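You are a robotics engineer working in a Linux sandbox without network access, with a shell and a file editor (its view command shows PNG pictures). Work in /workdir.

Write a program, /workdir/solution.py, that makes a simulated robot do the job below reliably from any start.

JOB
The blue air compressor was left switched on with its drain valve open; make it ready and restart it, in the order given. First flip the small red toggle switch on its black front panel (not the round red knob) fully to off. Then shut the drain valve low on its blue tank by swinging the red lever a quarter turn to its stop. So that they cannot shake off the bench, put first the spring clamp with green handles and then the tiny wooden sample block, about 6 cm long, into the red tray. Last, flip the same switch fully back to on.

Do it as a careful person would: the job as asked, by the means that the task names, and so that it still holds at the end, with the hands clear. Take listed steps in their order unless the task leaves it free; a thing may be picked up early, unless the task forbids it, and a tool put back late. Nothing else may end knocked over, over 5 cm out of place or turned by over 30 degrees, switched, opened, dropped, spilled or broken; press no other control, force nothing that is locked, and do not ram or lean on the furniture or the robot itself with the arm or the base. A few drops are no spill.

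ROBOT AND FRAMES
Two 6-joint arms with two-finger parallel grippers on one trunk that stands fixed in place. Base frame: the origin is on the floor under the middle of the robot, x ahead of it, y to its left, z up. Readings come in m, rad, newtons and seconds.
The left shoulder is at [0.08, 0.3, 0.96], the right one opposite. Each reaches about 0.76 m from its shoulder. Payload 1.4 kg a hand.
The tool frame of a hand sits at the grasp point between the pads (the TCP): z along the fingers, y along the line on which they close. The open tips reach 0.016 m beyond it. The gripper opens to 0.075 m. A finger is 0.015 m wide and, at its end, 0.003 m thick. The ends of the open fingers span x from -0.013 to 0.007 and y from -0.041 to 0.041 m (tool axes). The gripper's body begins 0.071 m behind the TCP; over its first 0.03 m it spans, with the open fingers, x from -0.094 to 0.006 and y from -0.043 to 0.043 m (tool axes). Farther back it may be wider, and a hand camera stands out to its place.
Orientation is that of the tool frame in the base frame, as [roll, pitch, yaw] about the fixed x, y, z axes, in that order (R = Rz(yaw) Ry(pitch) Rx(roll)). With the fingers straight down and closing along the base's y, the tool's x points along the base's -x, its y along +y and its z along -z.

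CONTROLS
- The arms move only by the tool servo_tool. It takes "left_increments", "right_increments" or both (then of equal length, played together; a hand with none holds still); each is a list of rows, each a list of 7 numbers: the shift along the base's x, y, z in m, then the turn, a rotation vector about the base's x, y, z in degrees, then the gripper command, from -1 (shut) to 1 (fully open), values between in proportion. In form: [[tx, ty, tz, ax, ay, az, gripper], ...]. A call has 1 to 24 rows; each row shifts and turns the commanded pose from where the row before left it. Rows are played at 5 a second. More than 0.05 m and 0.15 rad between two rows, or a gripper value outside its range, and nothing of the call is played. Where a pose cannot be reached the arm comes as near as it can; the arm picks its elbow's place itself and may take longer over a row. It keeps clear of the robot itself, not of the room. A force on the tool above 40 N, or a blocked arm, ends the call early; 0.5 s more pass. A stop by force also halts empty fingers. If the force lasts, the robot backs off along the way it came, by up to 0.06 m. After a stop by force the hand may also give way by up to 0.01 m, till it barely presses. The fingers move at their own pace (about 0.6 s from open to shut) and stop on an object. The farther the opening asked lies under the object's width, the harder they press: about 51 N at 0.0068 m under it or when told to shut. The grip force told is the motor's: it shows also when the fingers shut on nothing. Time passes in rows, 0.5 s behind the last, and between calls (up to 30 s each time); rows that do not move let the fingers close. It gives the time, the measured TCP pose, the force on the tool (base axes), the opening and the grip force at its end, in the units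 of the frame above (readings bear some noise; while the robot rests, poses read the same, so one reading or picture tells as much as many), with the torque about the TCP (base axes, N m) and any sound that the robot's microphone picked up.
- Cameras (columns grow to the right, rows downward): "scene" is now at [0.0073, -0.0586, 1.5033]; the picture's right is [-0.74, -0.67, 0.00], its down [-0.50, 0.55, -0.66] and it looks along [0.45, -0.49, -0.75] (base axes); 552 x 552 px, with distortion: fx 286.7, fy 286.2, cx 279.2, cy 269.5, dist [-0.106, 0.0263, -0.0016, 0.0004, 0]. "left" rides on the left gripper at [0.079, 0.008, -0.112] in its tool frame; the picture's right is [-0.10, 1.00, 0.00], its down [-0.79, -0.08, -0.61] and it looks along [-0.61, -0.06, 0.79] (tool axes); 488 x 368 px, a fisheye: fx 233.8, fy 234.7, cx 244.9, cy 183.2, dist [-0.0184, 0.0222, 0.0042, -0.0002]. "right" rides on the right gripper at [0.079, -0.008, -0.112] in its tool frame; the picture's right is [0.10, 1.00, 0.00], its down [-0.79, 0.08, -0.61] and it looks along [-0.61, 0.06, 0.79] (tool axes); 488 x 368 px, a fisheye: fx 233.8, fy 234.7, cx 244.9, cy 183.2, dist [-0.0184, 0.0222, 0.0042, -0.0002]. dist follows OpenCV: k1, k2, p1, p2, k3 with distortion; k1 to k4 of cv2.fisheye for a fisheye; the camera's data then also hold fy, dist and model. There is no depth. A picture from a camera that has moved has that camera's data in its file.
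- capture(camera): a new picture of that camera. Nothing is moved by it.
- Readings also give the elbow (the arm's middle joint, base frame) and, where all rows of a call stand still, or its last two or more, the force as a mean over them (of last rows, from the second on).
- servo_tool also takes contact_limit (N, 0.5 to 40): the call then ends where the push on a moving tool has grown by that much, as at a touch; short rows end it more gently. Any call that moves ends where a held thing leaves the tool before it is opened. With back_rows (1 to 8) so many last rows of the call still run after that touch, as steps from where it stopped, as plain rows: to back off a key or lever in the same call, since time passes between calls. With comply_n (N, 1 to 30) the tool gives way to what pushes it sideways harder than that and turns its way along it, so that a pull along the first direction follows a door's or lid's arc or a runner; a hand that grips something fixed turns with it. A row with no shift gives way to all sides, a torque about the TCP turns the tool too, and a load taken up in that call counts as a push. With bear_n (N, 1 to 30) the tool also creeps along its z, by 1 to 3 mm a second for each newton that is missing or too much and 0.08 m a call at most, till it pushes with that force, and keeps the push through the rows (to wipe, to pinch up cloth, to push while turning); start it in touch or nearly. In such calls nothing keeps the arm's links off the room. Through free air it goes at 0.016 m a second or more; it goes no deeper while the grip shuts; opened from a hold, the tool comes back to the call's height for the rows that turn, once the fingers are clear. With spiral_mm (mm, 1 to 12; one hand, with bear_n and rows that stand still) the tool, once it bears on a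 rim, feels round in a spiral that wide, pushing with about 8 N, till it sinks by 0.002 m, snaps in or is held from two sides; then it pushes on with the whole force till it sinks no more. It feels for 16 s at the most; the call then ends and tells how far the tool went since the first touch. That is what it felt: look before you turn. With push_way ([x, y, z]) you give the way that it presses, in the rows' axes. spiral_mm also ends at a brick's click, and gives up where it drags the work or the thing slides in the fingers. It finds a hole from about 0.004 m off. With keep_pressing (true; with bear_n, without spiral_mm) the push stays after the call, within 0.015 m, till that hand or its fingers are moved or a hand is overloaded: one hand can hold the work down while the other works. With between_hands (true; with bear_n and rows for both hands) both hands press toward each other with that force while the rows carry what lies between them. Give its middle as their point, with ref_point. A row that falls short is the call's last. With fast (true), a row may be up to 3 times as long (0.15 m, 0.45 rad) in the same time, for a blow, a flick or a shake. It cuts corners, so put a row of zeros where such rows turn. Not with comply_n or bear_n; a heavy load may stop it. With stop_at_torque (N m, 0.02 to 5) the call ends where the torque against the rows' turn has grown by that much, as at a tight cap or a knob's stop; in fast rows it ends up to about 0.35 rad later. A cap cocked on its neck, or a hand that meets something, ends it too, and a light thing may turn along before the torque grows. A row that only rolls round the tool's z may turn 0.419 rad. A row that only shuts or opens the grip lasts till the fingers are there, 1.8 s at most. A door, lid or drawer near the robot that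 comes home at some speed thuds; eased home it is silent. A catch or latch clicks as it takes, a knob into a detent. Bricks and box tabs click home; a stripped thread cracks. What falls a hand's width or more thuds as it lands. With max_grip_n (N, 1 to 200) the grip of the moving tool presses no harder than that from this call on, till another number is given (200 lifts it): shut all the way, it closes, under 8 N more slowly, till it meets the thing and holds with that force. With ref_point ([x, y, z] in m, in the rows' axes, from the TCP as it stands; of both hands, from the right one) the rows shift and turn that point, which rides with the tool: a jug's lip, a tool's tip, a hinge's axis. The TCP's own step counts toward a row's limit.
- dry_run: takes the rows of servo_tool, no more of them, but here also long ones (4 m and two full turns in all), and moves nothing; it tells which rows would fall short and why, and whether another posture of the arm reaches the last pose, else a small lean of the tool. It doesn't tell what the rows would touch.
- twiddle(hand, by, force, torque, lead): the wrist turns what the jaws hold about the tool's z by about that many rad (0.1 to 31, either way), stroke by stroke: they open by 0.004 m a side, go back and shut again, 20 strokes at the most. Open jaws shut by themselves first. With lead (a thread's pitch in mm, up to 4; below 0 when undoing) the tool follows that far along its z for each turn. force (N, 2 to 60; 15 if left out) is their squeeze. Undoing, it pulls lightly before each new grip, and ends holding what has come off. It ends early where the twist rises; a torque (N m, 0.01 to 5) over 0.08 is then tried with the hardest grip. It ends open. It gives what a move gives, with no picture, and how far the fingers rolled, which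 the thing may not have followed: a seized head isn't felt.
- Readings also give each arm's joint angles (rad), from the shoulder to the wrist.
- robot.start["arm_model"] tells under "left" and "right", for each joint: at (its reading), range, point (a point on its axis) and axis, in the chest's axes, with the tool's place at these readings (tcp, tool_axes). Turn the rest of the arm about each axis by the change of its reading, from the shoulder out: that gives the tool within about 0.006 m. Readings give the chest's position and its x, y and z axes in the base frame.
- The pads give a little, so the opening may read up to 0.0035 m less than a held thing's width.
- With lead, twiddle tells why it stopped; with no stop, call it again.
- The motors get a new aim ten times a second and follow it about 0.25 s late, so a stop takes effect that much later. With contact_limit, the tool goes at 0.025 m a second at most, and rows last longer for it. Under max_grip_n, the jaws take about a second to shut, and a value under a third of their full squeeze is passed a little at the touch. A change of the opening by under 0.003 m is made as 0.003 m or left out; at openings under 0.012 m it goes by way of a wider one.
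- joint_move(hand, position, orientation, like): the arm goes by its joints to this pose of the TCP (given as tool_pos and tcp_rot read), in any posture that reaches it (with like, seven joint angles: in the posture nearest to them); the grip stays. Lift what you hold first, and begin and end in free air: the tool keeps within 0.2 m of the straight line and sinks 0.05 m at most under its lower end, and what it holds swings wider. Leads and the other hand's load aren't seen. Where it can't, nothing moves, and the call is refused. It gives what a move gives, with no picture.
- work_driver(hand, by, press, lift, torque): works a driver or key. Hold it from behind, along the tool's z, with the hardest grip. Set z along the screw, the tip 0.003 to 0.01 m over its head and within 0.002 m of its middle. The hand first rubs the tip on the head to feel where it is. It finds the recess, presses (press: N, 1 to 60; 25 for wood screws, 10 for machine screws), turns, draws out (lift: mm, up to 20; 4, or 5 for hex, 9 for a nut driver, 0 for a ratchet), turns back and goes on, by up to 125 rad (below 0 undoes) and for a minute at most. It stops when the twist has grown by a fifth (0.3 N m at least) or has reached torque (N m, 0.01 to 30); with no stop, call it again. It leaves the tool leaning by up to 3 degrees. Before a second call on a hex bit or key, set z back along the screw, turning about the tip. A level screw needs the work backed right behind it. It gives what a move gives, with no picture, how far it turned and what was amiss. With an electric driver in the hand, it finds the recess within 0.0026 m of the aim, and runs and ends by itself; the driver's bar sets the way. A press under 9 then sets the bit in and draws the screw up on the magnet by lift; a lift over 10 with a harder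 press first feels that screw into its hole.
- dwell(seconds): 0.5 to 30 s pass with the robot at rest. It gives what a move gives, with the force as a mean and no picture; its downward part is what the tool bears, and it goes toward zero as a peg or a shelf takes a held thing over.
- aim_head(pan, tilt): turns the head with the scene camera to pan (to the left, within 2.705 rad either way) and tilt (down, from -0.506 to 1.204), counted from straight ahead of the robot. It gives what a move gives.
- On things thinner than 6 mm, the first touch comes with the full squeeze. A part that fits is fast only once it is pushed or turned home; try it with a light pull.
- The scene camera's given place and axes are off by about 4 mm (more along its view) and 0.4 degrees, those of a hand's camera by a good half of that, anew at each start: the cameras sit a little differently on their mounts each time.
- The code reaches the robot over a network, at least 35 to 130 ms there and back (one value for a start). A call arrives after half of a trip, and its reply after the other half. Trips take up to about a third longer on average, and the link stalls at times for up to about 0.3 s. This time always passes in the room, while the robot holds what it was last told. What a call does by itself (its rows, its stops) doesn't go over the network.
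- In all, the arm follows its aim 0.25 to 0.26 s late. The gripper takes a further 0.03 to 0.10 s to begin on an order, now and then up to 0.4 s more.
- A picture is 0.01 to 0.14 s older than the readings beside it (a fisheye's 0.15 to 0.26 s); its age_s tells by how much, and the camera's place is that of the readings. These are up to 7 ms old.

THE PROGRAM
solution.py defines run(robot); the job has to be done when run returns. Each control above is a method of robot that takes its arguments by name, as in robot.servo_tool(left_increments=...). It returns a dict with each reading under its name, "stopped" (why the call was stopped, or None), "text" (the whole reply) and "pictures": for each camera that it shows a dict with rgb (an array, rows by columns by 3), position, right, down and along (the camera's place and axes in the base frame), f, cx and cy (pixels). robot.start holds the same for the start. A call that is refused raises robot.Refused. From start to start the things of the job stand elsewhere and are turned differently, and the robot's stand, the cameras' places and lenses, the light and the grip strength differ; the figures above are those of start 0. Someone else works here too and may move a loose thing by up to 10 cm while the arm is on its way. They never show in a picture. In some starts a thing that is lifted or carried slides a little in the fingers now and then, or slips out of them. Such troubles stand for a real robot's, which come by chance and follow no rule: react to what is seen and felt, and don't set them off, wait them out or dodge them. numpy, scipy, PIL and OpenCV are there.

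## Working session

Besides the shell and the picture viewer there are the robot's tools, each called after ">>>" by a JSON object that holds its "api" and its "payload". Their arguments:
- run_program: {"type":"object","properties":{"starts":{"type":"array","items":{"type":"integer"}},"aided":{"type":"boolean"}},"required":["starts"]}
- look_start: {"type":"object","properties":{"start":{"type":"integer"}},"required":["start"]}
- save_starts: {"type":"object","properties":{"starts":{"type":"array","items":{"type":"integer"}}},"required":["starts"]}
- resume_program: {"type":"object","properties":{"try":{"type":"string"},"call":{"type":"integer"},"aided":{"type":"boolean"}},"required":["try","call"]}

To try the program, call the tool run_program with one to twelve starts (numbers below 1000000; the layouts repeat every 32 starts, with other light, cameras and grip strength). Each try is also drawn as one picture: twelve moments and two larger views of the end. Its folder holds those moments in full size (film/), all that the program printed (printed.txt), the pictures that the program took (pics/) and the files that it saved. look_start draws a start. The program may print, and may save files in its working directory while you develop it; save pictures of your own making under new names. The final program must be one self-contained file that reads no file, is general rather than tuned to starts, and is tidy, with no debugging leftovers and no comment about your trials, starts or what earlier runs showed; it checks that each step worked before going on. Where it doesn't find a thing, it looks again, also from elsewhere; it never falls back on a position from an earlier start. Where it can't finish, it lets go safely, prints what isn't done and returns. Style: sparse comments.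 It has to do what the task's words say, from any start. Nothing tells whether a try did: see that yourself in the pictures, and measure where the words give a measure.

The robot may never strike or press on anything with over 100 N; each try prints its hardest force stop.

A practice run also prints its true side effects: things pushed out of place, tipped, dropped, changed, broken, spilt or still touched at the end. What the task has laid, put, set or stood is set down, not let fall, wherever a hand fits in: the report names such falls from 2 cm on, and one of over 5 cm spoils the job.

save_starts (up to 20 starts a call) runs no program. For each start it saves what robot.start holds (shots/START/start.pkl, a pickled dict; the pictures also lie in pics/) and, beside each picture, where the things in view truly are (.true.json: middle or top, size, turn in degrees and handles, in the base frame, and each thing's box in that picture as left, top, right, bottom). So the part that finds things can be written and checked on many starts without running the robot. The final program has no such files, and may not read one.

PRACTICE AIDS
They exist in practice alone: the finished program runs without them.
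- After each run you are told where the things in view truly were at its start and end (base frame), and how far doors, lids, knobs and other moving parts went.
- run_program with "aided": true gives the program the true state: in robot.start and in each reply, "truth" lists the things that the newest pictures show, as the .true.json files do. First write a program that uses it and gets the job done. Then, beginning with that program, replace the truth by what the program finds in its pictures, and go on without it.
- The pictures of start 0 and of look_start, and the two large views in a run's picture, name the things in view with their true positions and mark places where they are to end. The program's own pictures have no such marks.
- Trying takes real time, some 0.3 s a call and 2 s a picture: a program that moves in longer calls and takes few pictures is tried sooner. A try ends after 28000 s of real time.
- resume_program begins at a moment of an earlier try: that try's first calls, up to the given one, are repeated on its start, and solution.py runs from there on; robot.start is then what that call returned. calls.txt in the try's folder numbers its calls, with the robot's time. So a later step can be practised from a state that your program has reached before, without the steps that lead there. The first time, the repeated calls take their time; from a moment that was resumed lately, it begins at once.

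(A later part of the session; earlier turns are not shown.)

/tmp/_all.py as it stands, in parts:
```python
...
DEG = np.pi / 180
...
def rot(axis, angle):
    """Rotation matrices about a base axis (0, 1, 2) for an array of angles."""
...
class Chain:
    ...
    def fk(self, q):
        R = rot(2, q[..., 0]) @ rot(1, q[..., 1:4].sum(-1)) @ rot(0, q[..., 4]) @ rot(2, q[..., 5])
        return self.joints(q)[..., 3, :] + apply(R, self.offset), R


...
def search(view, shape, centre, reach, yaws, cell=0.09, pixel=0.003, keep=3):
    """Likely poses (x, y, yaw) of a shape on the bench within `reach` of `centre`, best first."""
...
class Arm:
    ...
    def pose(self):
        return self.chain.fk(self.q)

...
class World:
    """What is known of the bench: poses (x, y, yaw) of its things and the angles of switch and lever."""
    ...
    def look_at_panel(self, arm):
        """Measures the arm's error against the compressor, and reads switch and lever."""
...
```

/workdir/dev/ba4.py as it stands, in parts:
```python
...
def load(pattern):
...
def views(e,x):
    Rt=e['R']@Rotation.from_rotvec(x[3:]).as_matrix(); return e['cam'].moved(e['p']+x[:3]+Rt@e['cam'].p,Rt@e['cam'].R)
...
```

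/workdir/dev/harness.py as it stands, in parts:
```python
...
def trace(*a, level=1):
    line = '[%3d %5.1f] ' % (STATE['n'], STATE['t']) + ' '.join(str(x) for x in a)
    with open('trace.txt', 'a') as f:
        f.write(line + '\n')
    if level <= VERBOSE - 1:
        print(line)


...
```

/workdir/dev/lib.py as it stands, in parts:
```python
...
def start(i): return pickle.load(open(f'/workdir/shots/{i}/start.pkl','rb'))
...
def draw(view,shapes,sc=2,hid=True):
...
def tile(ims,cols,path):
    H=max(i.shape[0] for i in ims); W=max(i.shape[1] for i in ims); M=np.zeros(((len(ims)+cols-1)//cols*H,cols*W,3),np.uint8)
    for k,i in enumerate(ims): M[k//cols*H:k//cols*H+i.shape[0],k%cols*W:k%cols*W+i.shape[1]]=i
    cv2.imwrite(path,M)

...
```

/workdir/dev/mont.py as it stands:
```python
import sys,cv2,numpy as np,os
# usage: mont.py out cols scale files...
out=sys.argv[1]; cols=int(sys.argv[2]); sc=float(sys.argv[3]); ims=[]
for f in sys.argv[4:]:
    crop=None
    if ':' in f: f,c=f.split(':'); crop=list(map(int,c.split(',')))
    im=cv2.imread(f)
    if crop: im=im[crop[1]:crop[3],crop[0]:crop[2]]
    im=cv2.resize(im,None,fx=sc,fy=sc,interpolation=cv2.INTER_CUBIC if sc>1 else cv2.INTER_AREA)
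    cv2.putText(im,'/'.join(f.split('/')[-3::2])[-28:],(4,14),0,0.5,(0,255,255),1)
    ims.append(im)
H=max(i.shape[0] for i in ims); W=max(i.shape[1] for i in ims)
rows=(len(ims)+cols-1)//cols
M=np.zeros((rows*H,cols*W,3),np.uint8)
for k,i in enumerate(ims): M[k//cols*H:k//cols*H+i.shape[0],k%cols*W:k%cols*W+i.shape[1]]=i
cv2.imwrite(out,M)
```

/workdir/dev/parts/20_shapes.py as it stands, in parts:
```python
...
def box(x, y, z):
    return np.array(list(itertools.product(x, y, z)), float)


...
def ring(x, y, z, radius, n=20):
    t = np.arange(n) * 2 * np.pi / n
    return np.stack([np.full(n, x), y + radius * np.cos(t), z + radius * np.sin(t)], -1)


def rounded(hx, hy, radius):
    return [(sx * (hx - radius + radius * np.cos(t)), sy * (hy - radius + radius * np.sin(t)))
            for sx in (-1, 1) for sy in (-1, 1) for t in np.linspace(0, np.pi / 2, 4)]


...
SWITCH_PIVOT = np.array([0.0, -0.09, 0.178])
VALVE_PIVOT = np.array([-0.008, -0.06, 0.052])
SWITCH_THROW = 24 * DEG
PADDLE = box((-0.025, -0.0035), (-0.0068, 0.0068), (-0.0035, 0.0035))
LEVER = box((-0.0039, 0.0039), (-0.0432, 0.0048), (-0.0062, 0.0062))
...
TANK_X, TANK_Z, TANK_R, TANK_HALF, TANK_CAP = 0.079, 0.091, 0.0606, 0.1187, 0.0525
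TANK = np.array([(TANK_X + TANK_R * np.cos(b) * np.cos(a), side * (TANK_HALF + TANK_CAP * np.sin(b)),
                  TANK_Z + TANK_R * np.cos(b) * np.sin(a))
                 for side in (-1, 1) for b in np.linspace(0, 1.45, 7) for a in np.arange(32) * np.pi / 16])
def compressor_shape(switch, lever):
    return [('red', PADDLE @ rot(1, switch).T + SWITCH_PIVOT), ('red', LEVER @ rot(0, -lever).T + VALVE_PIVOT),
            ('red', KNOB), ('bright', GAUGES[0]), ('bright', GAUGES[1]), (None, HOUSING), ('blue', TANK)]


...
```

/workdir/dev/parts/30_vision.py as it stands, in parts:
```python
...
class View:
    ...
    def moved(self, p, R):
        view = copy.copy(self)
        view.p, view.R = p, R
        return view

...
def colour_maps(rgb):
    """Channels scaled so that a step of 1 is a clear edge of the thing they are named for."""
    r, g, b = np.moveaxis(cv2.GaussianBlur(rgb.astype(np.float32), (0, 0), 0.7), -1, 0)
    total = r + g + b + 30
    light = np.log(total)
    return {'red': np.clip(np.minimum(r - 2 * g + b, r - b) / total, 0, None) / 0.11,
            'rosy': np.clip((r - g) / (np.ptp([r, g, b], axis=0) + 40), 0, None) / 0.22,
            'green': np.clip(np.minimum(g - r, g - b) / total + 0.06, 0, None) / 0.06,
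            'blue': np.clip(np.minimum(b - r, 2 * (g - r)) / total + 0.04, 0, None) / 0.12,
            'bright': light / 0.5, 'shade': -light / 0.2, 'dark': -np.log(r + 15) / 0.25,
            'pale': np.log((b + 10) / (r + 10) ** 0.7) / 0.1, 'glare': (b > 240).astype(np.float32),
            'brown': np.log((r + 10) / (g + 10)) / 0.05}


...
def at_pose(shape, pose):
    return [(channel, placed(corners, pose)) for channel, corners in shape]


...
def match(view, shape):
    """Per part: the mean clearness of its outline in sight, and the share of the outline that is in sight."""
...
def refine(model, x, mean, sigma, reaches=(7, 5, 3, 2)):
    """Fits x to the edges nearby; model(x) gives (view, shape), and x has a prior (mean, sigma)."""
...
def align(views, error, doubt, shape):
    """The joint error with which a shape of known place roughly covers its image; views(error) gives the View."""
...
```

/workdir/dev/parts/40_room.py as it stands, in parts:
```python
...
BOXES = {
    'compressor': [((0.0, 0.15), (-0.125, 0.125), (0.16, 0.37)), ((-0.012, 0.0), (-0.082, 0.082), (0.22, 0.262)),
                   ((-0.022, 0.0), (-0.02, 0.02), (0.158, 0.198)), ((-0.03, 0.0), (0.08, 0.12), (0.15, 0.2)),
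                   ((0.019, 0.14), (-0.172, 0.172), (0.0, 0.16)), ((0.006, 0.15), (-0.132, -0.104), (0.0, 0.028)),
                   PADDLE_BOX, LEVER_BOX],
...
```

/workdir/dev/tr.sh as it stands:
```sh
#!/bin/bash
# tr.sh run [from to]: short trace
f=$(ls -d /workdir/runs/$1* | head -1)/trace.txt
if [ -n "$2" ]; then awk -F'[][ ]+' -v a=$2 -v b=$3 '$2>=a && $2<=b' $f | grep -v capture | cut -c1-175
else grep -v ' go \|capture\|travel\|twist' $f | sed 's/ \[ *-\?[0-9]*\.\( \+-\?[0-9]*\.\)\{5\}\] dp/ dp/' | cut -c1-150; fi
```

View /tmp/a.png

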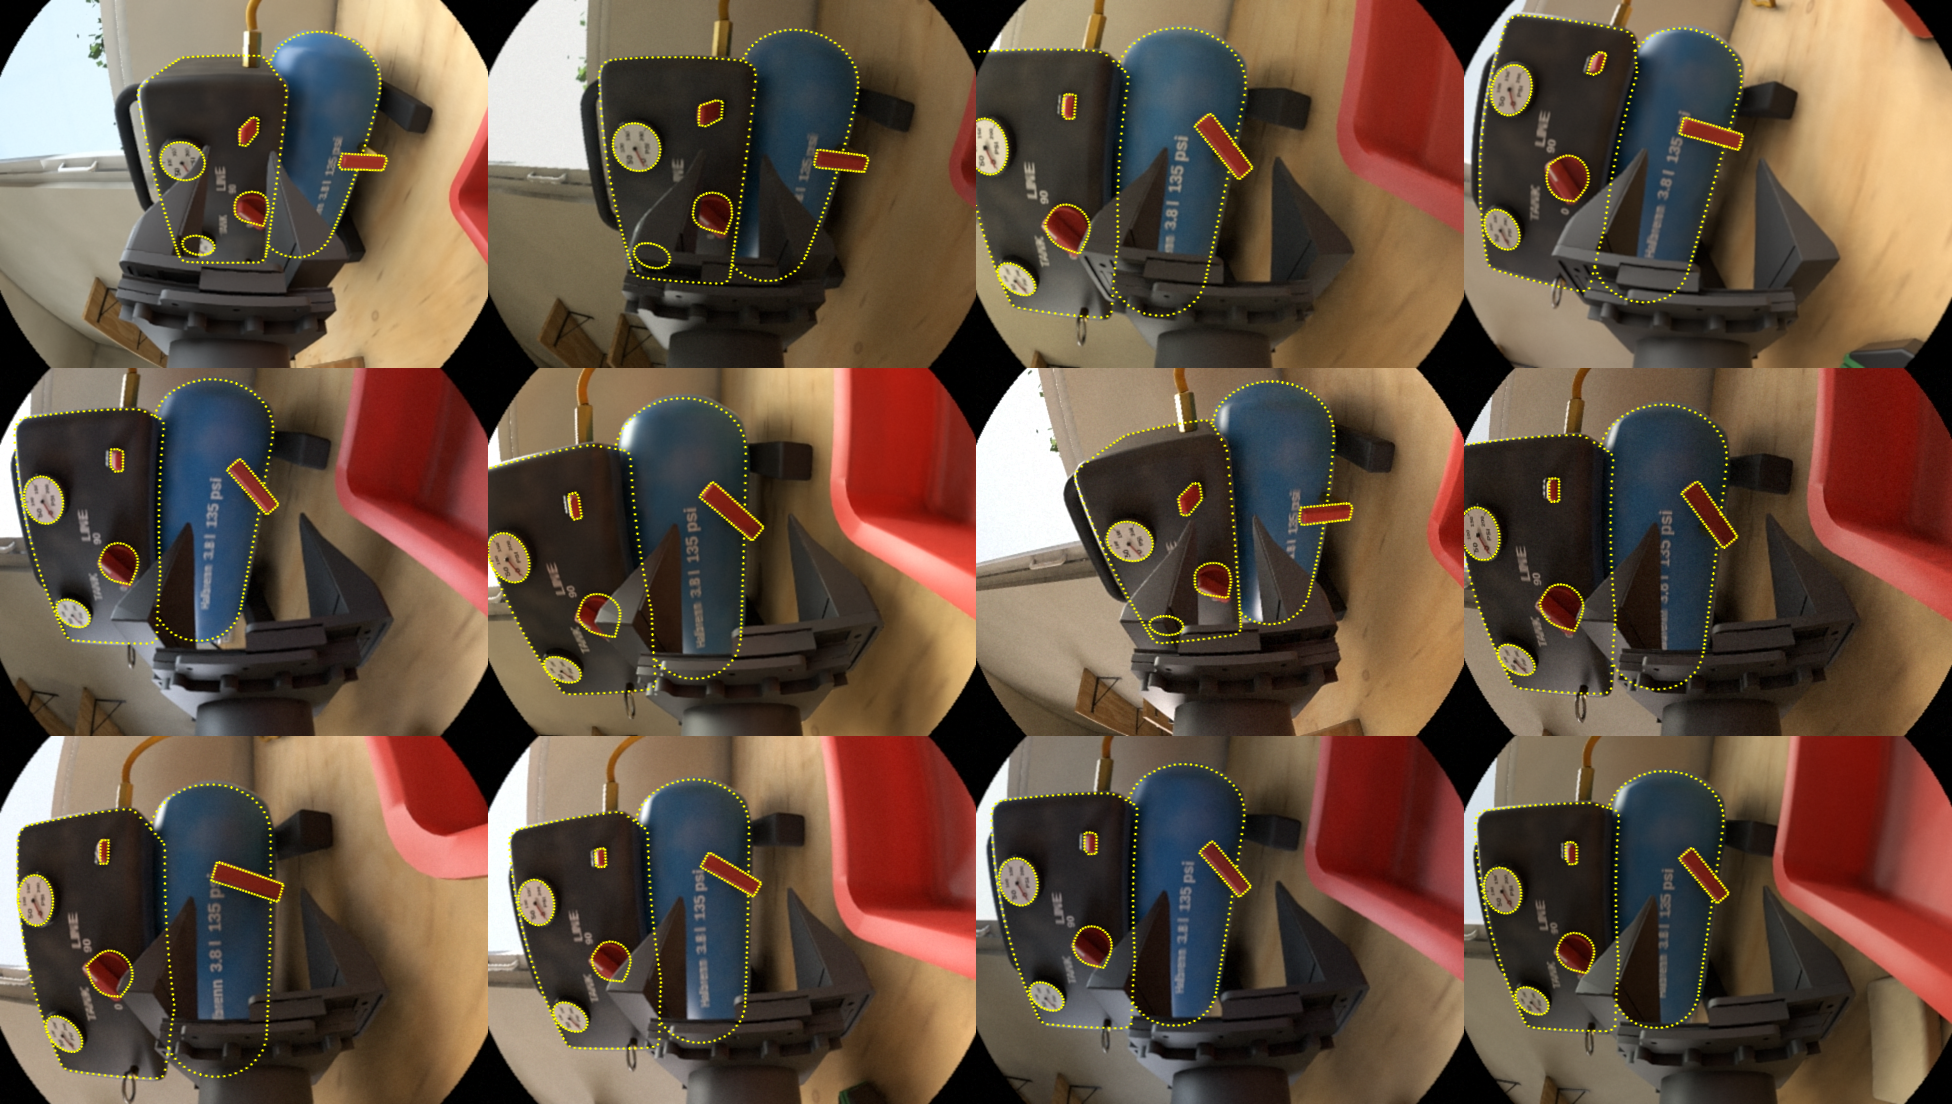

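```bash
cd /workdir/dev; python - <<'EOF'
import re
p='parts/20_shapes.py'; s=open(p).read()
a=s.index("PADDLE = box"); b=s.index("TANK = np.array")
s=s[:a]+'''PADDLE = box((-0.0258, -0.0015), (-0.0066, 0.0066), (-0.0028, 0.0028))
LEVER = box((-0.0034, 0.0034), (-0.044, 0.0055), (-0.0066, 0.0066))
KNOB = np.vstack([ring(0, 0, 0.178, 0.0173), ring(-0.0095, 0, 0.178, 0.0173),
                  box((-0.02,), (0,), (-0.017, 0.017)) @ rot(0, 45 * DEG).T + [0, 0, 0.178]])
GAUGES = [ring(-0.0104, y, 0.2404, 0.02) for y in (-0.06, 0.06)]
HOUSING = np.array([(x, y, z + 0.2153) for x, less in ((0.0048, 0.0045), (0.0093, 0), (0.146, 0))
                    for y, z in rounded(0.1276 - less, 0.0631 - less, 0.012 - less)])
TANK_X, TANK_Z, TANK_R, TANK_HALF, TANK_CAP = 0.08, 0.094, 0.065, 0.118, 0.053
'''+s[b:]
s=s.replace("VALVE_PIVOT = np.array([-0.008,","VALVE_PIVOT = np.array([-0.0077,")
s=s.replace("(None, HOUSING), ('blue', TANK)]","('black', HOUSING), ('blue', TANK)]")
open(p,'w').write(s)
p='parts/30_vision.py'; s=open(p).read()
s=s.replace("""            'brown': np.log((r + 10) / (g + 10)) / 0.05}""","""            'brown': np.log((r + 10) / (g + 10)) / 0.05, 'black': -np.log(np.maximum(r, b) + 15) / 0.3}""")
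open(p,'w').write(s)
p='parts/40_room.py'; s=open(p).read()
s=s.replace("((0.019, 0.14), (-0.172, 0.172), (0.0, 0.16))","((0.015, 0.145), (-0.172, 0.172), (0.0, 0.16))").replace("[((0.0, 0.15), (-0.125, 0.125), (0.16, 0.37))","[((0.0, 0.15), (-0.128, 0.128), (0.152, 0.37))")
open(p,'w').write(s)
EOF
cat > t33.py <<'EOF'
# runtime panel fit from a cold prior against a careful fit
from ba4 import *
import ba4
data=load('/workdir/runs/01[2-9]*')+load('/workdir/runs/0[2-9]*'); data=data[int(sys.argv[1])::int(sys.argv[2])]
sig=np.r_[[.012]*3,[.06]*3]; rng=np.random.default_rng(0); out=[]; ims=[]
cache=pickle.load(open('/tmp/panel%s.pkl'%sys.argv[1],'rb')) if os.path.exists('/tmp/panel%s.pkl'%sys.argv[1]) else {}
for e in data:
    sh=at_pose(compressor_shape(*e['ang']),e['T'])
    if e['tag'] not in cache:
        x=align(lambda x:views(e,x),np.zeros(6),sig,sh); cache[e['tag']]=refine(lambda x:(views(e,x),sh),x,np.zeros(6),sig,(20,14,10,8,6,4,3,2,2))
    x=cache[e['tag']]; good=match(views(e,x),sh); pt=(e['p']+x[:3]-[*e['T'][:2],0])@rot(2,e['T'][2])
    class R: start=start(e['start'])
    w=World(R); a=w.arms[e['side']=='right']; a.read,a.width=e['read'],e['width']
    def look():
        def at(err):
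            p,Rr=a.chain.fk(a.read+err); return e['cam'].moved(p+Rr@e['cam'].p,Rr@e['cam'].R)
        return at
    a.look=look; w.poses['compressor']=e['T']+rng.normal(size=3)*[.006,.006,.012]; w.angles=np.array(e['ang'])+rng.normal(size=2)*[0,.15]
    read=w.look_at_panel(a); C=w.poses['compressor']; pe=(a.pose()[0]-[*C[:2],0])@rot(2,C[2])
    d=(pe-pt)*1000; da=(w.angles-e['ang'])/DEG; out.append(np.r_[d,da])
    if np.abs(d).max()>3.5 or not read.all() or abs(da[0])>8 or abs(da[1])>2.5:
        print(e['tag'],np.round(d),np.round(da),read,'%.1f'%(good[0]@good[1])); ims.append(draw(look()(a.error),[at_pose(compressor_shape(*w.angles),C)],1,False))
pickle.dump(cache,open('/tmp/panel%s.pkl'%sys.argv[1],'wb'))
out=np.array(out); print(len(out),'mean',out.mean(0),'sd',out.std(0),'max',np.abs(out).max(0))
if ims: tile(ims[:8],4,'/tmp/a%s.png'%sys.argv[1])
EOF
export OMP_NUM_THREADS=1; (python t33.py 0 2 > /tmp/o0 2>&1 &) ; time python t33.py 1 2; sleep 3; cat /tmp/o0
```

```text
013_start0:16 [-2. -4. -1.] [ 4. -2.] [ True  True] 4.7
013_start16:14 [ 1. -0.  0.] [ 8. -2.] [ True  True] 4.5
013_start16:97 [ 4.  2. -4.] [-3. -0.] [ True  True] 5.5
013_start4:13 [-1. -0. -2.] [-5.  3.] [ True  True] 4.3
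014_start25:17 [-3. -4. -3.] [-6. -2.] [ True  True] 4.9
014_start25:32 [-4. -3. -3.] [-1. -1.] [ True  True] 4.5
014_start25:74 [-5. -4. -3.] [-6.  0.] [ True  True] 4.2
014_start25:155 [-1.  0. -0.] [-1. -3.] [ True  True] 5.7
014_start25:321 [-2. -1. -2.] [-3. -4.] [ True  True] 4.3
014_start30:56 [ 4. -0. -2.] [-4. -0.] [ True  True] 5.3
014_start30:71 [ 4. -0. -2.] [-4. -0.] [ True  True] 5.0
014_start30:97 [ 8.  1. -3.] [-8. -1.] [ True  True] 4.9
014_start30:138 [ 4.  0. -2.] [-6. -2.] [ True  True] 5.0
014_start30:151 [ 5.  1. -2.] [-7. -1.] [ True  True] 4.9
84 mean [ 0.213 -0.232 -0.691 -1.274 -0.826] sd [1.978 1.145 1.095 3.351 1.138] max [7.765 4.47  4.011 8.181 3.633]
012_start9:15 [1. 0. 1.] [ 8. -3.] [ True  True] 4.1
013_start16:17 [ 0. -0.  0.] [ 7. -3.] [ True  True] 4.1
013_start4:16 [-0. -0. -0.] [1. 3.] [ True  True] 3.9
014_start25:21 [-5. -4. -4.] [-4.  1.] [ True  True] 3.7
014_start25:36 [-4. -3. -3.] [-4. -0.] [ True  True] 3.7
014_start25:54 [-6. -5. -4.] [-4.  0.] [ True  True] 4.0
014_start25:316 [-4. -2. -3.] [-4. -6.] [ True  True] 4.4
014_start30:59 [ 4.  1. -1.] [-5. -1.] [ True  True] 5.0
014_start30:91 [ 5.  1. -2.] [-4. -0.] [ True  True] 5.0
014_start30:205 [ 4.  1. -2.] [-3.  1.] [ True  True] 5.5
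014_start4:13 [-2. -2. -2.] [-2.  3.] [ True  True] 4.3
85 mean [ 0.022 -0.34  -0.697 -0.91  -0.797] sd [1.826 1.208 0.97  2.822 1.189] max [5.77  4.836 4.178 7.52  5.56 ]
real	0m49.806s
user	0m47.390s
sys	0m1.524s
```

```bash
cd /workdir; dev/tr.sh 014_start12 | tail -n +12 | cut -c1-140
```

```text
[ 33  60.4] panel left dp [12. -2. -7.] angles [-29.8  88.1] true -24.0 90.0 [1.  1.  0.9 1.  0.  0.  0.5] [1. 1.]
[ 33  60.4] stroke valve left from 88: cost 4.03 ypr [ -10.   12. -106.] sw 0 lead 74 turn 46 open 0.071 gaps [ 3. 15. 19.]
[ 36  66.0] panel left dp [11. -2. -4.] angles [-27.   90.3] true -24.0 90.0 [0.9 1.  0.9 0.8 1.  0.  0.7] [1. 1.]
[ 41  70.5] panel left dp [ 9. -0. -5.] angles [-26.1  90.6] true -24.0 90.0 [0.8 1.  1.  0.8 0.9 0.  0.6] [1. 1.]
[ 48  78.8] pinched 0.0525 force [-3.6 -2.2  1.4]
[ 62  93.3] panel left dp [11. -3. -3.] angles [-26.4  47.4] true -24.0 47.9 [0.9 1.  0.9 0.8 1.  0.  0.7] [1. 1.]
[ 62  93.3] stroke valve left from 47: cost 2.50 ypr [ -10.   12. -100.] sw 0 lead 39 turn 23 open 0.071 gaps [ 3. 16. 22.]
[ 65  97.1] panel left dp [ 9. -1. -3.] angles [-27.6  46.7] true -24.0 47.9 [0.9 1.  0.9 0.9 1.  0.  0.7] [1. 1.]
[ 68  99.4] panel left dp [ 8. -1. -4.] angles [-30.2  46.6] true -24.0 47.9 [0.9 1.  1.  0.5 0.9 0.  0.6] [1. 1.]
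[ 72 104.5] pinched 0.0156 force [-4.  -2.  -0.6]
[ 82 114.4] panel left dp [ 9. -3. -4.] angles [-28.2  -0.6] true -24.0 -0.0 [0.9 1.  0.9 0.9 1.  0.  0.7] [1.  0.9]
[ 87 124.5] spot tray [0.99 0.   0.   0.  ] off 12 -4 -0
[ 87 124.5] spot timber [0. 0. 0. 0.] 
[ 87 124.5] spot clamp [0.97 0.97 0.   0.  ] off 9 2 -1
[ 87 124.5] carry clamp left cost 1.99 pick 0.36 lay 1.63 (best 1.35) lean -24 width 0.041  
[ 90 135.4] look clamp left 1.11 marks 6 dp [ 6. -3. -2.] change [3. 2. 0.] off 12 4 -1
[ 90 135.4] spot timber [0. 0. 0. 0.] 
[ 94 140.8] look clamp left 1.10 marks 6 dp [10. -5. -1.] change [ 0. -2. -0.] off 13 2 -1
[ 94 140.8] spot timber [0. 0. 0. 0.] 
[ 98 146.8] gripped clamp 0.041 [-2. -1. -1.] [-1.7 -2.1  0.4]
[ 99 148.8] lifted clamp 0.041
[ 99 148.8] berth [-0.016 -0.015  0.262] 3.31
[102 155.1] look tray left 1.11 marks 0 dp [ 7. -3. -2.] change [ 0. -3.  0.] off 12 -7 -0
[102 155.1] spot timber [0. 0. 0. 0.] 
[102 155.1] berth [-0.008 -0.008  0.262] 2.88
[106 164.6] down 0.0408 [ 1. -0. -7.] [6.6 1.6 3. ]
[111 170.3] look clamp left 0.98 marks 6 dp [ 23.   2. -14.] change [21. 10.  0.] off 29 2 1
[111 170.3] spot timber [0. 0. 0. 0.] 
[115 180.0] spot tray [0.99 0.   0.   0.  ] off 12 -4 -0
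[115 180.0] spot timber [0. 0. 0. 0.] 
[115 180.0] spot block [0.96 0.96 0.95 0.  ] off 11 -6 -3
[115 180.0] carry block left cost 3.62 pick 0.38 lay 3.25 (best 2.57) lean -24 width 0.029  
[118 191.2] look block left 1.10 marks 6 dp [ 8. -5. -3.] change [1. 1. 1.] off 11 -5 -2
[118 191.2] spot timber [0. 0. 0. 0.] 
[121 195.1] look block left 1.10 marks 6 dp [ 7. -6. -1.] change [-1.  1.  1.] off 11 -4 -1
[121 195.1] spot timber [0. 0. 0. 0.] 
[127 202.9] gripped block 0.0289 [-0. -1.  2.] [0.8 0.6 0.4]
[128 204.9] lifted block 0.0289
[128 204.9] berth [-0.078  0.031  4.974] 3.25
[131 207.6] look tray left 1.13 marks 0 dp [ 7. -5. -3.] change [ 0.  0. -0.] off 12 -3 -0
[131 207.6] spot timber [0. 0. 0. 0.] 
[131 207.6] berth [-0.078  0.032  4.974] 3.25
[136 215.6] NOT DOWN [ 6.  1. 17.] [-8.9 -2.7  2.9]
[137 217.3] berth [-0.078  0.032  4.974] 3.25
[140 221.0] look tray left 1.14 marks 0 dp [ 7. -5. -2.] change [-0. -0. -0.] off 11 -3 -1
[140 221.0] spot timber [0. 0. 0. 0.] 
[140 221.0] berth [-0.07   0.04   4.974] 6.15
[146 230.6] BLOCKED
[147 231.4] NOT DOWN [ 4.  2. 19.] [-9.3 -1.6 -3.5]
[148 232.8] berth [-0.077  0.032  4.974] 3.25
[151 236.1] look tray left 1.14 marks 0 dp [ 7. -5. -3.] change [-0. -0. -0.] off 11 -4 -1
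[151 236.1] spot timber [0. 0. 0. 0.] 
[151 236.1] berth [-0.077  0.032  4.974] 10.72
[157 245.5] down 0.0289 [ 5.  1. 16.] [-9.9 -1.7  3.8]
[162 250.7] look block left 1.15 marks 6 dp [ 7. -5. -3.] change [-2.  5. -1.] off 11 -5 -2
[162 250.7] spot timber [0. 0. 0. 0.] 
[162 250.7] stroke switch left from -24: cost 0.59 ypr [ -0.  -2. -90.] sw 0 lead 22 turn 17 open 0.037 gaps [  2.  62. 113.]
[165 259.9] panel left dp [10. -6. -5.] angles [-24.   -1.6] true -24.0 -0.0 [1.  1.  1.  1.  0.  0.  0.7] [1. 1.]
[169 263.5] panel left dp [ 9. -6. -6.] angles [-25.3  -0.8] true -24.0 -0.0 [1.  1.  1.  1.  0.  0.  0.5] [1. 1.]
[175 270.9] pinched 0.0068 force [-2.7 -2.5  0.6]
[181 276.9]    ! servo_tool {'heard': 'click'} None
[182 278.1] pressed [ -1. -26. -14. -56.   2.  -9.] [-2.1 -1.  -4. ]
[187 283.0] panel left dp [ 8. -4. -5.] angles [25.9  0.7] true 24.0 -0.0 [1.  1.  0.9 1.  0.  0.  0.5] [1. 1.]
```

```bash
cd /workdir; R=runs/014_start12; python dev/mont.py /tmp/a.png 3 1.3 $R/fit_111_clamp.jpg $R/fit_102_tray.jpg $R/fit_162_block.jpg
```

```text
(no output)
```

View /tmp/a.png

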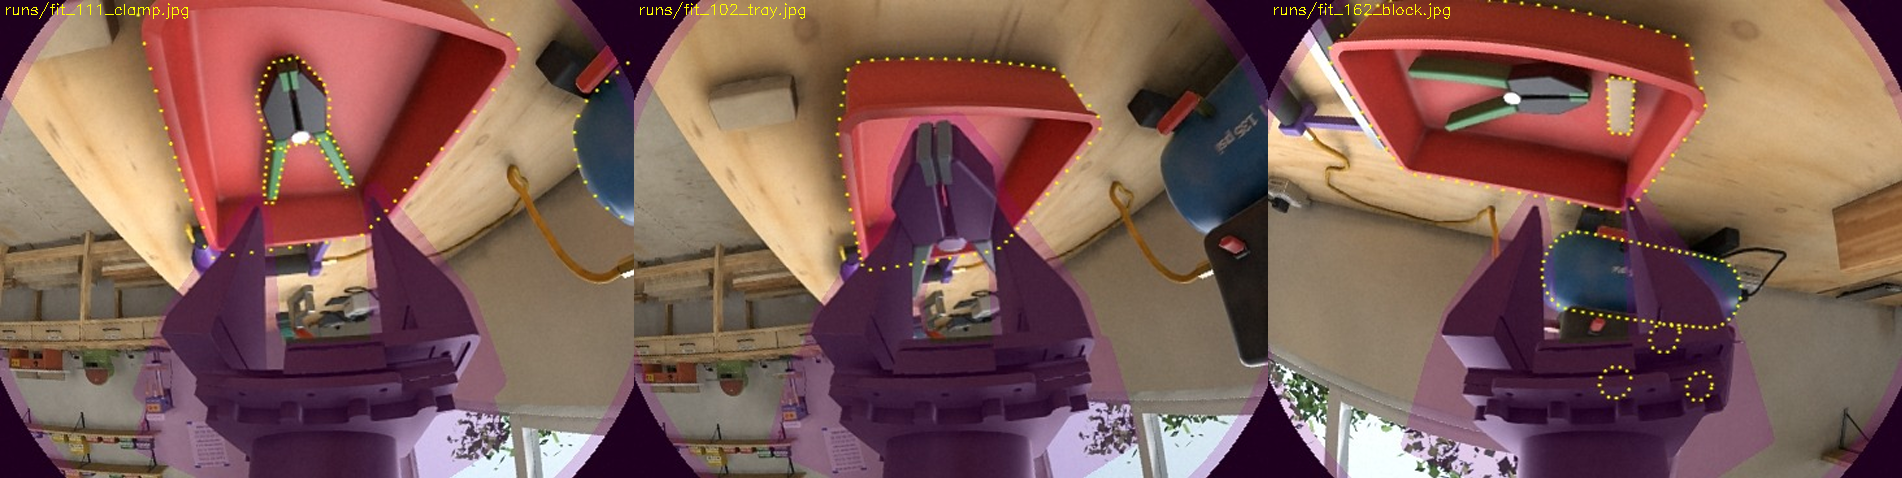

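```bash
cd /workdir
python - <<'EOF'
import re,glob,numpy as np
L=[]
for f in sorted(glob.glob('runs/01[34]*/trace.txt')):
    lines=open(f).read().split('\n')
    for i,l in enumerate(lines):
        m=re.search(r'go (\w) (\d) \[(.*?)\] (.*?) deg moved \[(.*?)\] lag \[(.*?)\]',l)
        if m:
            lag=np.array(m[6].split(),float); miss=np.array(m[3].split(),float)
            r=np.sqrt(lag[1:4].sum()**2+lag[0]**2+lag[4]**2+lag[5]**2); v=abs(.65*lag[1]+.42*lag[2]+.15*lag[3]); h=abs(.6*lag[0]); 
            L.append((r,np.hypot(v,h),np.linalg.norm(miss),float(m[4])))
            if 'BLOCKED' in lines[i+1] or r>70 or np.hypot(v,h)>33: print(f[5:-10],l[:5],m[2],'miss',miss,m[4],'lag',lag,'r %.0f p %.0f'%(r,np.hypot(v,h)),'BLOCKED'*('BLOCKED' in lines[i+1]))
L=np.array(L); print(len(L)); print(np.percentile(L,(50,90,97,99),axis=0))
EOF
```

```text
013_start0 [ 25  3 miss [-1.2  0.9 -1.4] 0.6 lag [-15. -18. -13. -27. -55.   4.] r 81 p 23 BLOCKED
013_start0 [ 59  2 miss [-1.5  2.2  1.4] 1.0 lag [-24.  21. -11. -16. -68. -20.] r 75 p 16 BLOCKED
013_start0 [100  2 miss [-0.5  2.1  2. ] 0.6 lag [-20. -17.  16.   7. -55.  -3.] r 59 p 12 BLOCKED
013_start0 [114  3 miss [-1.1  1.6  0.1] 0.4 lag [-19.  18. -15.   6. -54. -13.] r 59 p 13 BLOCKED
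013_start0 [130  2 miss [-0.6  2.5 -1.1] 1.1 lag [-20. -19.  -5. -35. -53. -16.] r 83 p 23 BLOCKED
013_start0 [185  0 miss [ 9.2 -3.5 15.6] 3.4 lag [ 0. 30. 18. 40. 24. -8.] r 92 p 33 
013_start0 [186  1 miss [ -0.6  -2.9 -13.9] 1.6 lag [-2.  1. 20. 51.  3. -0.] r 72 p 17 BLOCKED
013_start0 [189  1 miss [ 3.6 -6.3  2.9] 1.9 lag [  0.  21.  25.  50. -32.   0.] r 101 p 32 
013_start0 [190  2 miss [-0.8  3.1  3.5] 0.3 lag [ -1.   9.  -0.  55. -27.  -5.] r 70 p 14 BLOCKED
013_start16 [ 44  0 miss [-9.2  9.3  7.3] 1.4 lag [-27.  23. -18.  -7. -51.  -1.] r 58 p 17 BLOCKED
013_start16 [128  1 miss [ 7.  -0.7 12.7] 1.8 lag [  0.  61.  29. -12.  -2.   1.] r 78 p 50 BLOCKED
013_start16 [133  1 miss [1.9 1.  9.8] 1.2 lag [ -3.  57.  24. -18.  -4.  -6.] r 63 p 44 
013_start16 [134  2 miss [2.1 0.8 9.3] 1.1 lag [ -3.  66.  42. -27.  -6.  -7.] r 82 p 57 BLOCKED
013_start16 [170  0 miss [ 3.5  0.5 17.7] 2.5 lag [ 3. 47.  6.  5. 10. -3.] r 59 p 34 
013_start16 [171  1 miss [ 6.6  2.5 16.8] 2.2 lag [  3.  67.  40. -14.  20.  -0.] r 95 p 58 BLOCKED
013_start16 [175  0 miss [ 5.   4.1 12. ] 2.7 lag [ 2. 55. -2. 17.  3.  5.] r 70 p 37 
013_start16 [176  1 miss [ 4.4  5.3 11.3] 2.1 lag [-1. 63. 22. 21. 10.  2.] r 106 p 53 BLOCKED
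013_start7 [156  0 miss [ 6.8  2.3 23. ] 3.3 lag [ 3. 29. 37. -5.  3.  1.] r 61 p 34 
013_start7 [157  1 miss [15.6 10.4 18.3] 5.7 lag [ 1. 36. 68. 51. 35.  1.] r 159 p 60 BLOCKED
013_start7 [159  0 miss [15.7 10.9 29.5] 8.0 lag [  3. 105.  37. 125.  54.   2.] r 272 p 103 BLOCKED
013_start7 [163  0 miss [ 5.5  1.9 19.7] 2.5 lag [  2.  47.  20. -19.  -4.  -2.] r 48 p 36 
013_start7 [164  1 miss [ 7.1  5.  10.6] 2.2 lag [ -0.  54.  43. -12.  -3.  -0.] r 85 p 51 
013_start7 [165  2 miss [7.4 5.2 7. ] 2.3 lag [-2. 60. 53. 13. -1. -2.] r 126 p 63 BLOCKED
013_start7 [216  1 miss [ 6.5  1.9 13.9] 2.7 lag [ 1. 51. 22. 36.  8.  6.] r 109 p 48 
013_start7 [217  2 miss [ 6.4  2.  13.4] 2.7 lag [ 1. 67. 28. 60. 10.  8.] r 156 p 64 BLOCKED
013_start7 [219  0 miss [17.9  5.5 37.9] 7.0 lag [-0. 77. 36. 50.  5.  3.] r 163 p 73 BLOCKED
013_start7 [226  3 miss [2.1 0.4 1.2] 0.6 lag [ 1. 37. 16. 27.  6. -3.] r 80 p 35 
013_start7 [278  2 miss [3.8 0.2 9.3] 1.6 lag [  3.  30.  38.  -3. -10.  13.] r 67 p 35 
013_start7 [279  3 miss [3.3 1.4 8.4] 1.7 lag [  1.  53.  18.  24. -12.  14.] r 97 p 46 
013_start7 [280  4 miss [3.9 0.9 8.2] 1.6 lag [  2.  63.  11.  38. -12.  16.] r 114 p 51 BLOCKED
014_start12 [136  0 miss [ 6.4  1.5 21.5] 2.9 lag [-0. 40. 23. -7. -3. -4.] r 56 p 35 
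014_start12 [146  0 miss [ 4.8  0.7 21.7] 3.1 lag [-2. 59. 19. -4.  3.  0.] r 74 p 46 BLOCKED
014_start12 [157  0 miss [ 5.6  1.2 20.8] 2.8 lag [ 0. 42. 27. -5.  4. -2.] r 64 p 38 
014_start25 [111  3 miss [-0.5 -0.5  5.2] 1.0 lag [ -5.  49. -29.  53. -29.  -3.] r 79 p 28 BLOCKED
014_start25 [124  3 miss [ 0.3 -0.7  6.3] 1.1 lag [ -6.  47.  12.  49. -24.  -6.] r 111 p 43 
014_start25 [125  4 miss [ 0.3 -0.8  5.7] 1.0 lag [ -6.  49.  17.  59. -30.  -6.] r 129 p 48 BLOCKED
014_start25 [219  0 miss [-1.8  0.2 -0.3] 0.2 lag [  0.  35. -59.  22.  -6.  -1.] r 6 p 1 BLOCKED
014_start25 [241  0 miss [ 1.3 -0.  -3.9] 0.9 lag [ -5.  37. -64.  37. -21. -17.] r 29 p 4 BLOCKED
014_start30 [101  2 miss [-1.7 -1.7  0.6] 1.0 lag [ -7.  31. -25.  -4. -55.  -3.] r 56 p 10 BLOCKED
014_start30 [130  2 miss [-1.8 -2.8 -0.7] 1.0 lag [ -3.  25. -29.  -6. -50.  -2.] r 51 p 4 BLOCKED
014_start30 [155  2 miss [-2.6 -3.  -1.1] 0.8 lag [ -2.  32.  -9.  12. -55.  -4.] r 65 p 19 BLOCKED
014_start5 [ 71  2 miss [ 0.6 -1.2  4.2] 0.7 lag [ 3. 21. 16. 40.  2.  1.] r 77 p 26 
014_start5 [ 72  3 miss [0.7 0.8 3.8] 0.8 lag [ 1. 21. 17. 52. -8. -1.] r 90 p 29 BLOCKED
014_start5 [ 91  4 miss [ 0.6 -0.1  3.4] 0.9 lag [-4. 23.  8. 42.  5. -5.] r 73 p 25 
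1156
[[15.60447831  7.64006717  2.93768567  0.5       ]
 [31.55945177 14.83743698  7.58451047  1.2       ]
 [62.59211875 26.69920208 13.34647897  1.835     ]
 [95.89558266 47.87543861 18.32287157  2.7       ]]
```

```bash
cd /workdir/dev; cat t27.py; cat t29.py; cat t7.py; cat t10.py
```

```text
from t13 import *
lib.VERB=0
Q=pickle.load(open('/tmp/trueq.pkl','rb'))
for f in sorted(sum((glob.glob('/workdir/runs/%s*/look_*.pkl'%r) for r in sys.argv[1].split(',')),[]))[int(sys.argv[2])::int(sys.argv[3])]:
    if '013_start7' in f and int(f[-7:-4])>220: continue
    w,a,s=replay(f); n=s['name']; w.edge=-0.42; t0=time.time()
    msg=[]; lib.trace=lambda *x,**k: msg.append(x)
    ok=w.look_down(a,[TRAY] if n=='tray' else w.looks_of(n),s['near']); line=f[15:].replace('look_','').replace('.pkl','')+' '+n[:2]+' '
    d=np.hypot(*(s['true'][n]-s['near'])[:2])*1000
    if ok:
        line+='%s %s %s'%(msg[-1][3],msg[-1][4],msg[-1][-1])
        if f[14:] in Q:
            rel=(a.pose()[0]-np.r_[w.poses[n][:2],0])-(a.chain.fk(Q[f[14:]])[0]-np.r_[s['true'][n][:2],0]); line+=' rel %s'%np.round(rel*1000).astype(int)
    else: line+=str(msg[-1][2:])+' true is %.0f away'%d
    print(line,'%.0fs'%(time.time()-t0),flush=True)
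from t24 import *
k,n=int(sys.argv[1]),int(sys.argv[2])
for j,(tag,w,v,T) in enumerate(dataset()):
    if j%n!=k or 'compressor' not in T: continue
    if len(sys.argv)>3 and tag not in sys.argv[3].split(','): continue
    t0=time.time(); msg=[]; lib.trace=lambda *x,**k: msg.append(x)
    w.poses={'compressor':fitted(v,compressor_shape(*w.angles),T['compressor'])}
    w.centre=placed(np.array([-0.26,-0.03,0]),w.poses['compressor'])[:2]; w.edge=bench_edge(v,w.poses['compressor'])
    line='%s edge %.2f'%(tag,w.edge); bad=False
    for forms,least in (([TRAY],.5),([TIMBER],.6),([CLAMP],.55),(FORMS['block'][:1],.55)):
        th=forms[0]; name=th.name
        if name!='tray' and 'tray' not in w.poses: break
        ok=w.spot(v,forms,least); sight=match(v,at_pose(th.shape,T[name]))[1][:th.known_by].mean() if name in T else -1
        if ok:
            good=name in T and np.hypot(*(w.poses[name]-T[name])[:2])<0.025
            line+=' | %s %s %.2f s%.1f'%(name[:2],'ok' if good else 'FALSE',msg[-1][2][0],sight); bad|=not good
        else: line+=' | %s %s s%.1f'%(name[:2],'MISS' if sight>.7 else 'hid',sight); bad|=sight>.7
    print('*' if bad else ' ',line,'%.0fs'%(time.time()-t0),flush=True)
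from lib import *
import lib
class Fake:
    def __init__(s,i): s.start=start(i)
def world(i):
    w=World(Fake(i)); w.poses=true_poses(truth(i)); return w
if __name__=='__main__':
  for i in (1,3,9,16,19,0,30):
    w=world(i); print('start',i); t0=time.time()
    for ctl,angs,goal in ((SWITCH,[24],-24),(SWITCH,[-24],24),(VALVE,[90,55,20],0)):
        for a in angs:
            w.angles[ctl.part]=a*DEG
            try: plan_stroke(w,ctl,goal*DEG,ctl.lead)
            except Trouble as e: print(e,a)
    print('%.1fs'%(time.time()-t0))
from lib import *
from t7 import world
import lib
def setup(i):
    w=world(i); w.centre=placed(np.array([-0.26,-0.03,0]),w.poses['compressor'])[:2]
    for a in w.arms: a.read=w.rest(a)
    w.poses.setdefault('timber',np.r_[placed(np.array([-0.213,0.23,0]),w.poses['compressor'])[:2],w.poses['compressor'][2]-0.175])
    w.poses.setdefault('block',np.r_[placed(np.array([-0.33,-0.2,0]),w.poses['compressor'])[:2],0.3])
    w.forms={'clamp':CLAMP,'block':FORMS['block'][0],'tray':TRAY,'timber':TIMBER}
    return w
if __name__=='__main__':
  import lib; lib.VERB=0; ims=[]
  for i in eval(sys.argv[1]):
    w=setup(i); t0=time.time(); out=''
    im=np.full((250,250,3),255,np.uint8); c=w.centre
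    def px(P): return (np.stack([125-(P[:,1]-c[1]+0.05)*400,125-(P[:,0]-c[0])*400],-1)).astype(np.int32)
    def dr(sh,pose,col):
        for _,C in at_pose(sh,pose): cv2.polylines(im,[cv2.convexHull(px(C))],True,col)
    for n in w.forms: dr(w.forms[n].shape,w.poses[n],(0,0,255) if n=='tray' else (150,150,150))
    for n in ('clamp','block'):
      for k in range(3):
        try: way,relay=plan_carry(w,n,k<1)
        except Trouble as e: out+=str(e); break
        out+=' | %s %s pick %.1f lean %.0f'%(n,way.arm.side[0],way.pick(w)[0],way.lean/DEG)
        if relay is None:
            ps,cs=way.landings(w,*tray_places(w,way.thing)); w.poses[n]=p=ps[cs.argmin()]
            g=footprints(w,way.thing,[p[:2]],15*DEG); j=np.abs(wrap(g[0][:,2]-p[2])).argmin()
            q=way.arm.solve(*way.hold().at(p))[0]; gp=np.min(way.arm.gaps(way.arm.raised(q[None],np.array([0,.025,.06,.1])),way.hold().opening,w.poses,[n]),-1)
            out+=' gap %.0f f %.0f r %.0f'%(g[1][j]*1000,gp[0]*1000,gp[1]*1000)
        else: w.poses[n]=relay; out+=' RELAY'
        dr(way.thing.shape,w.poses[n],(0,150,0) if relay is None else (255,0,0))
        if relay is None: break
    out+=' look %.2f'%min(a.lookout(w.poses['tray'][:2],w.poses)[0] for a in w.arms)
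    print(i,out,'%.1fs'%(time.time()-t0)); cv2.putText(im,str(i),(3,14),0,0.5,(0,0,0)); ims.append(im)
  tile(ims,8,'/tmp/m%d.png'%i)
```

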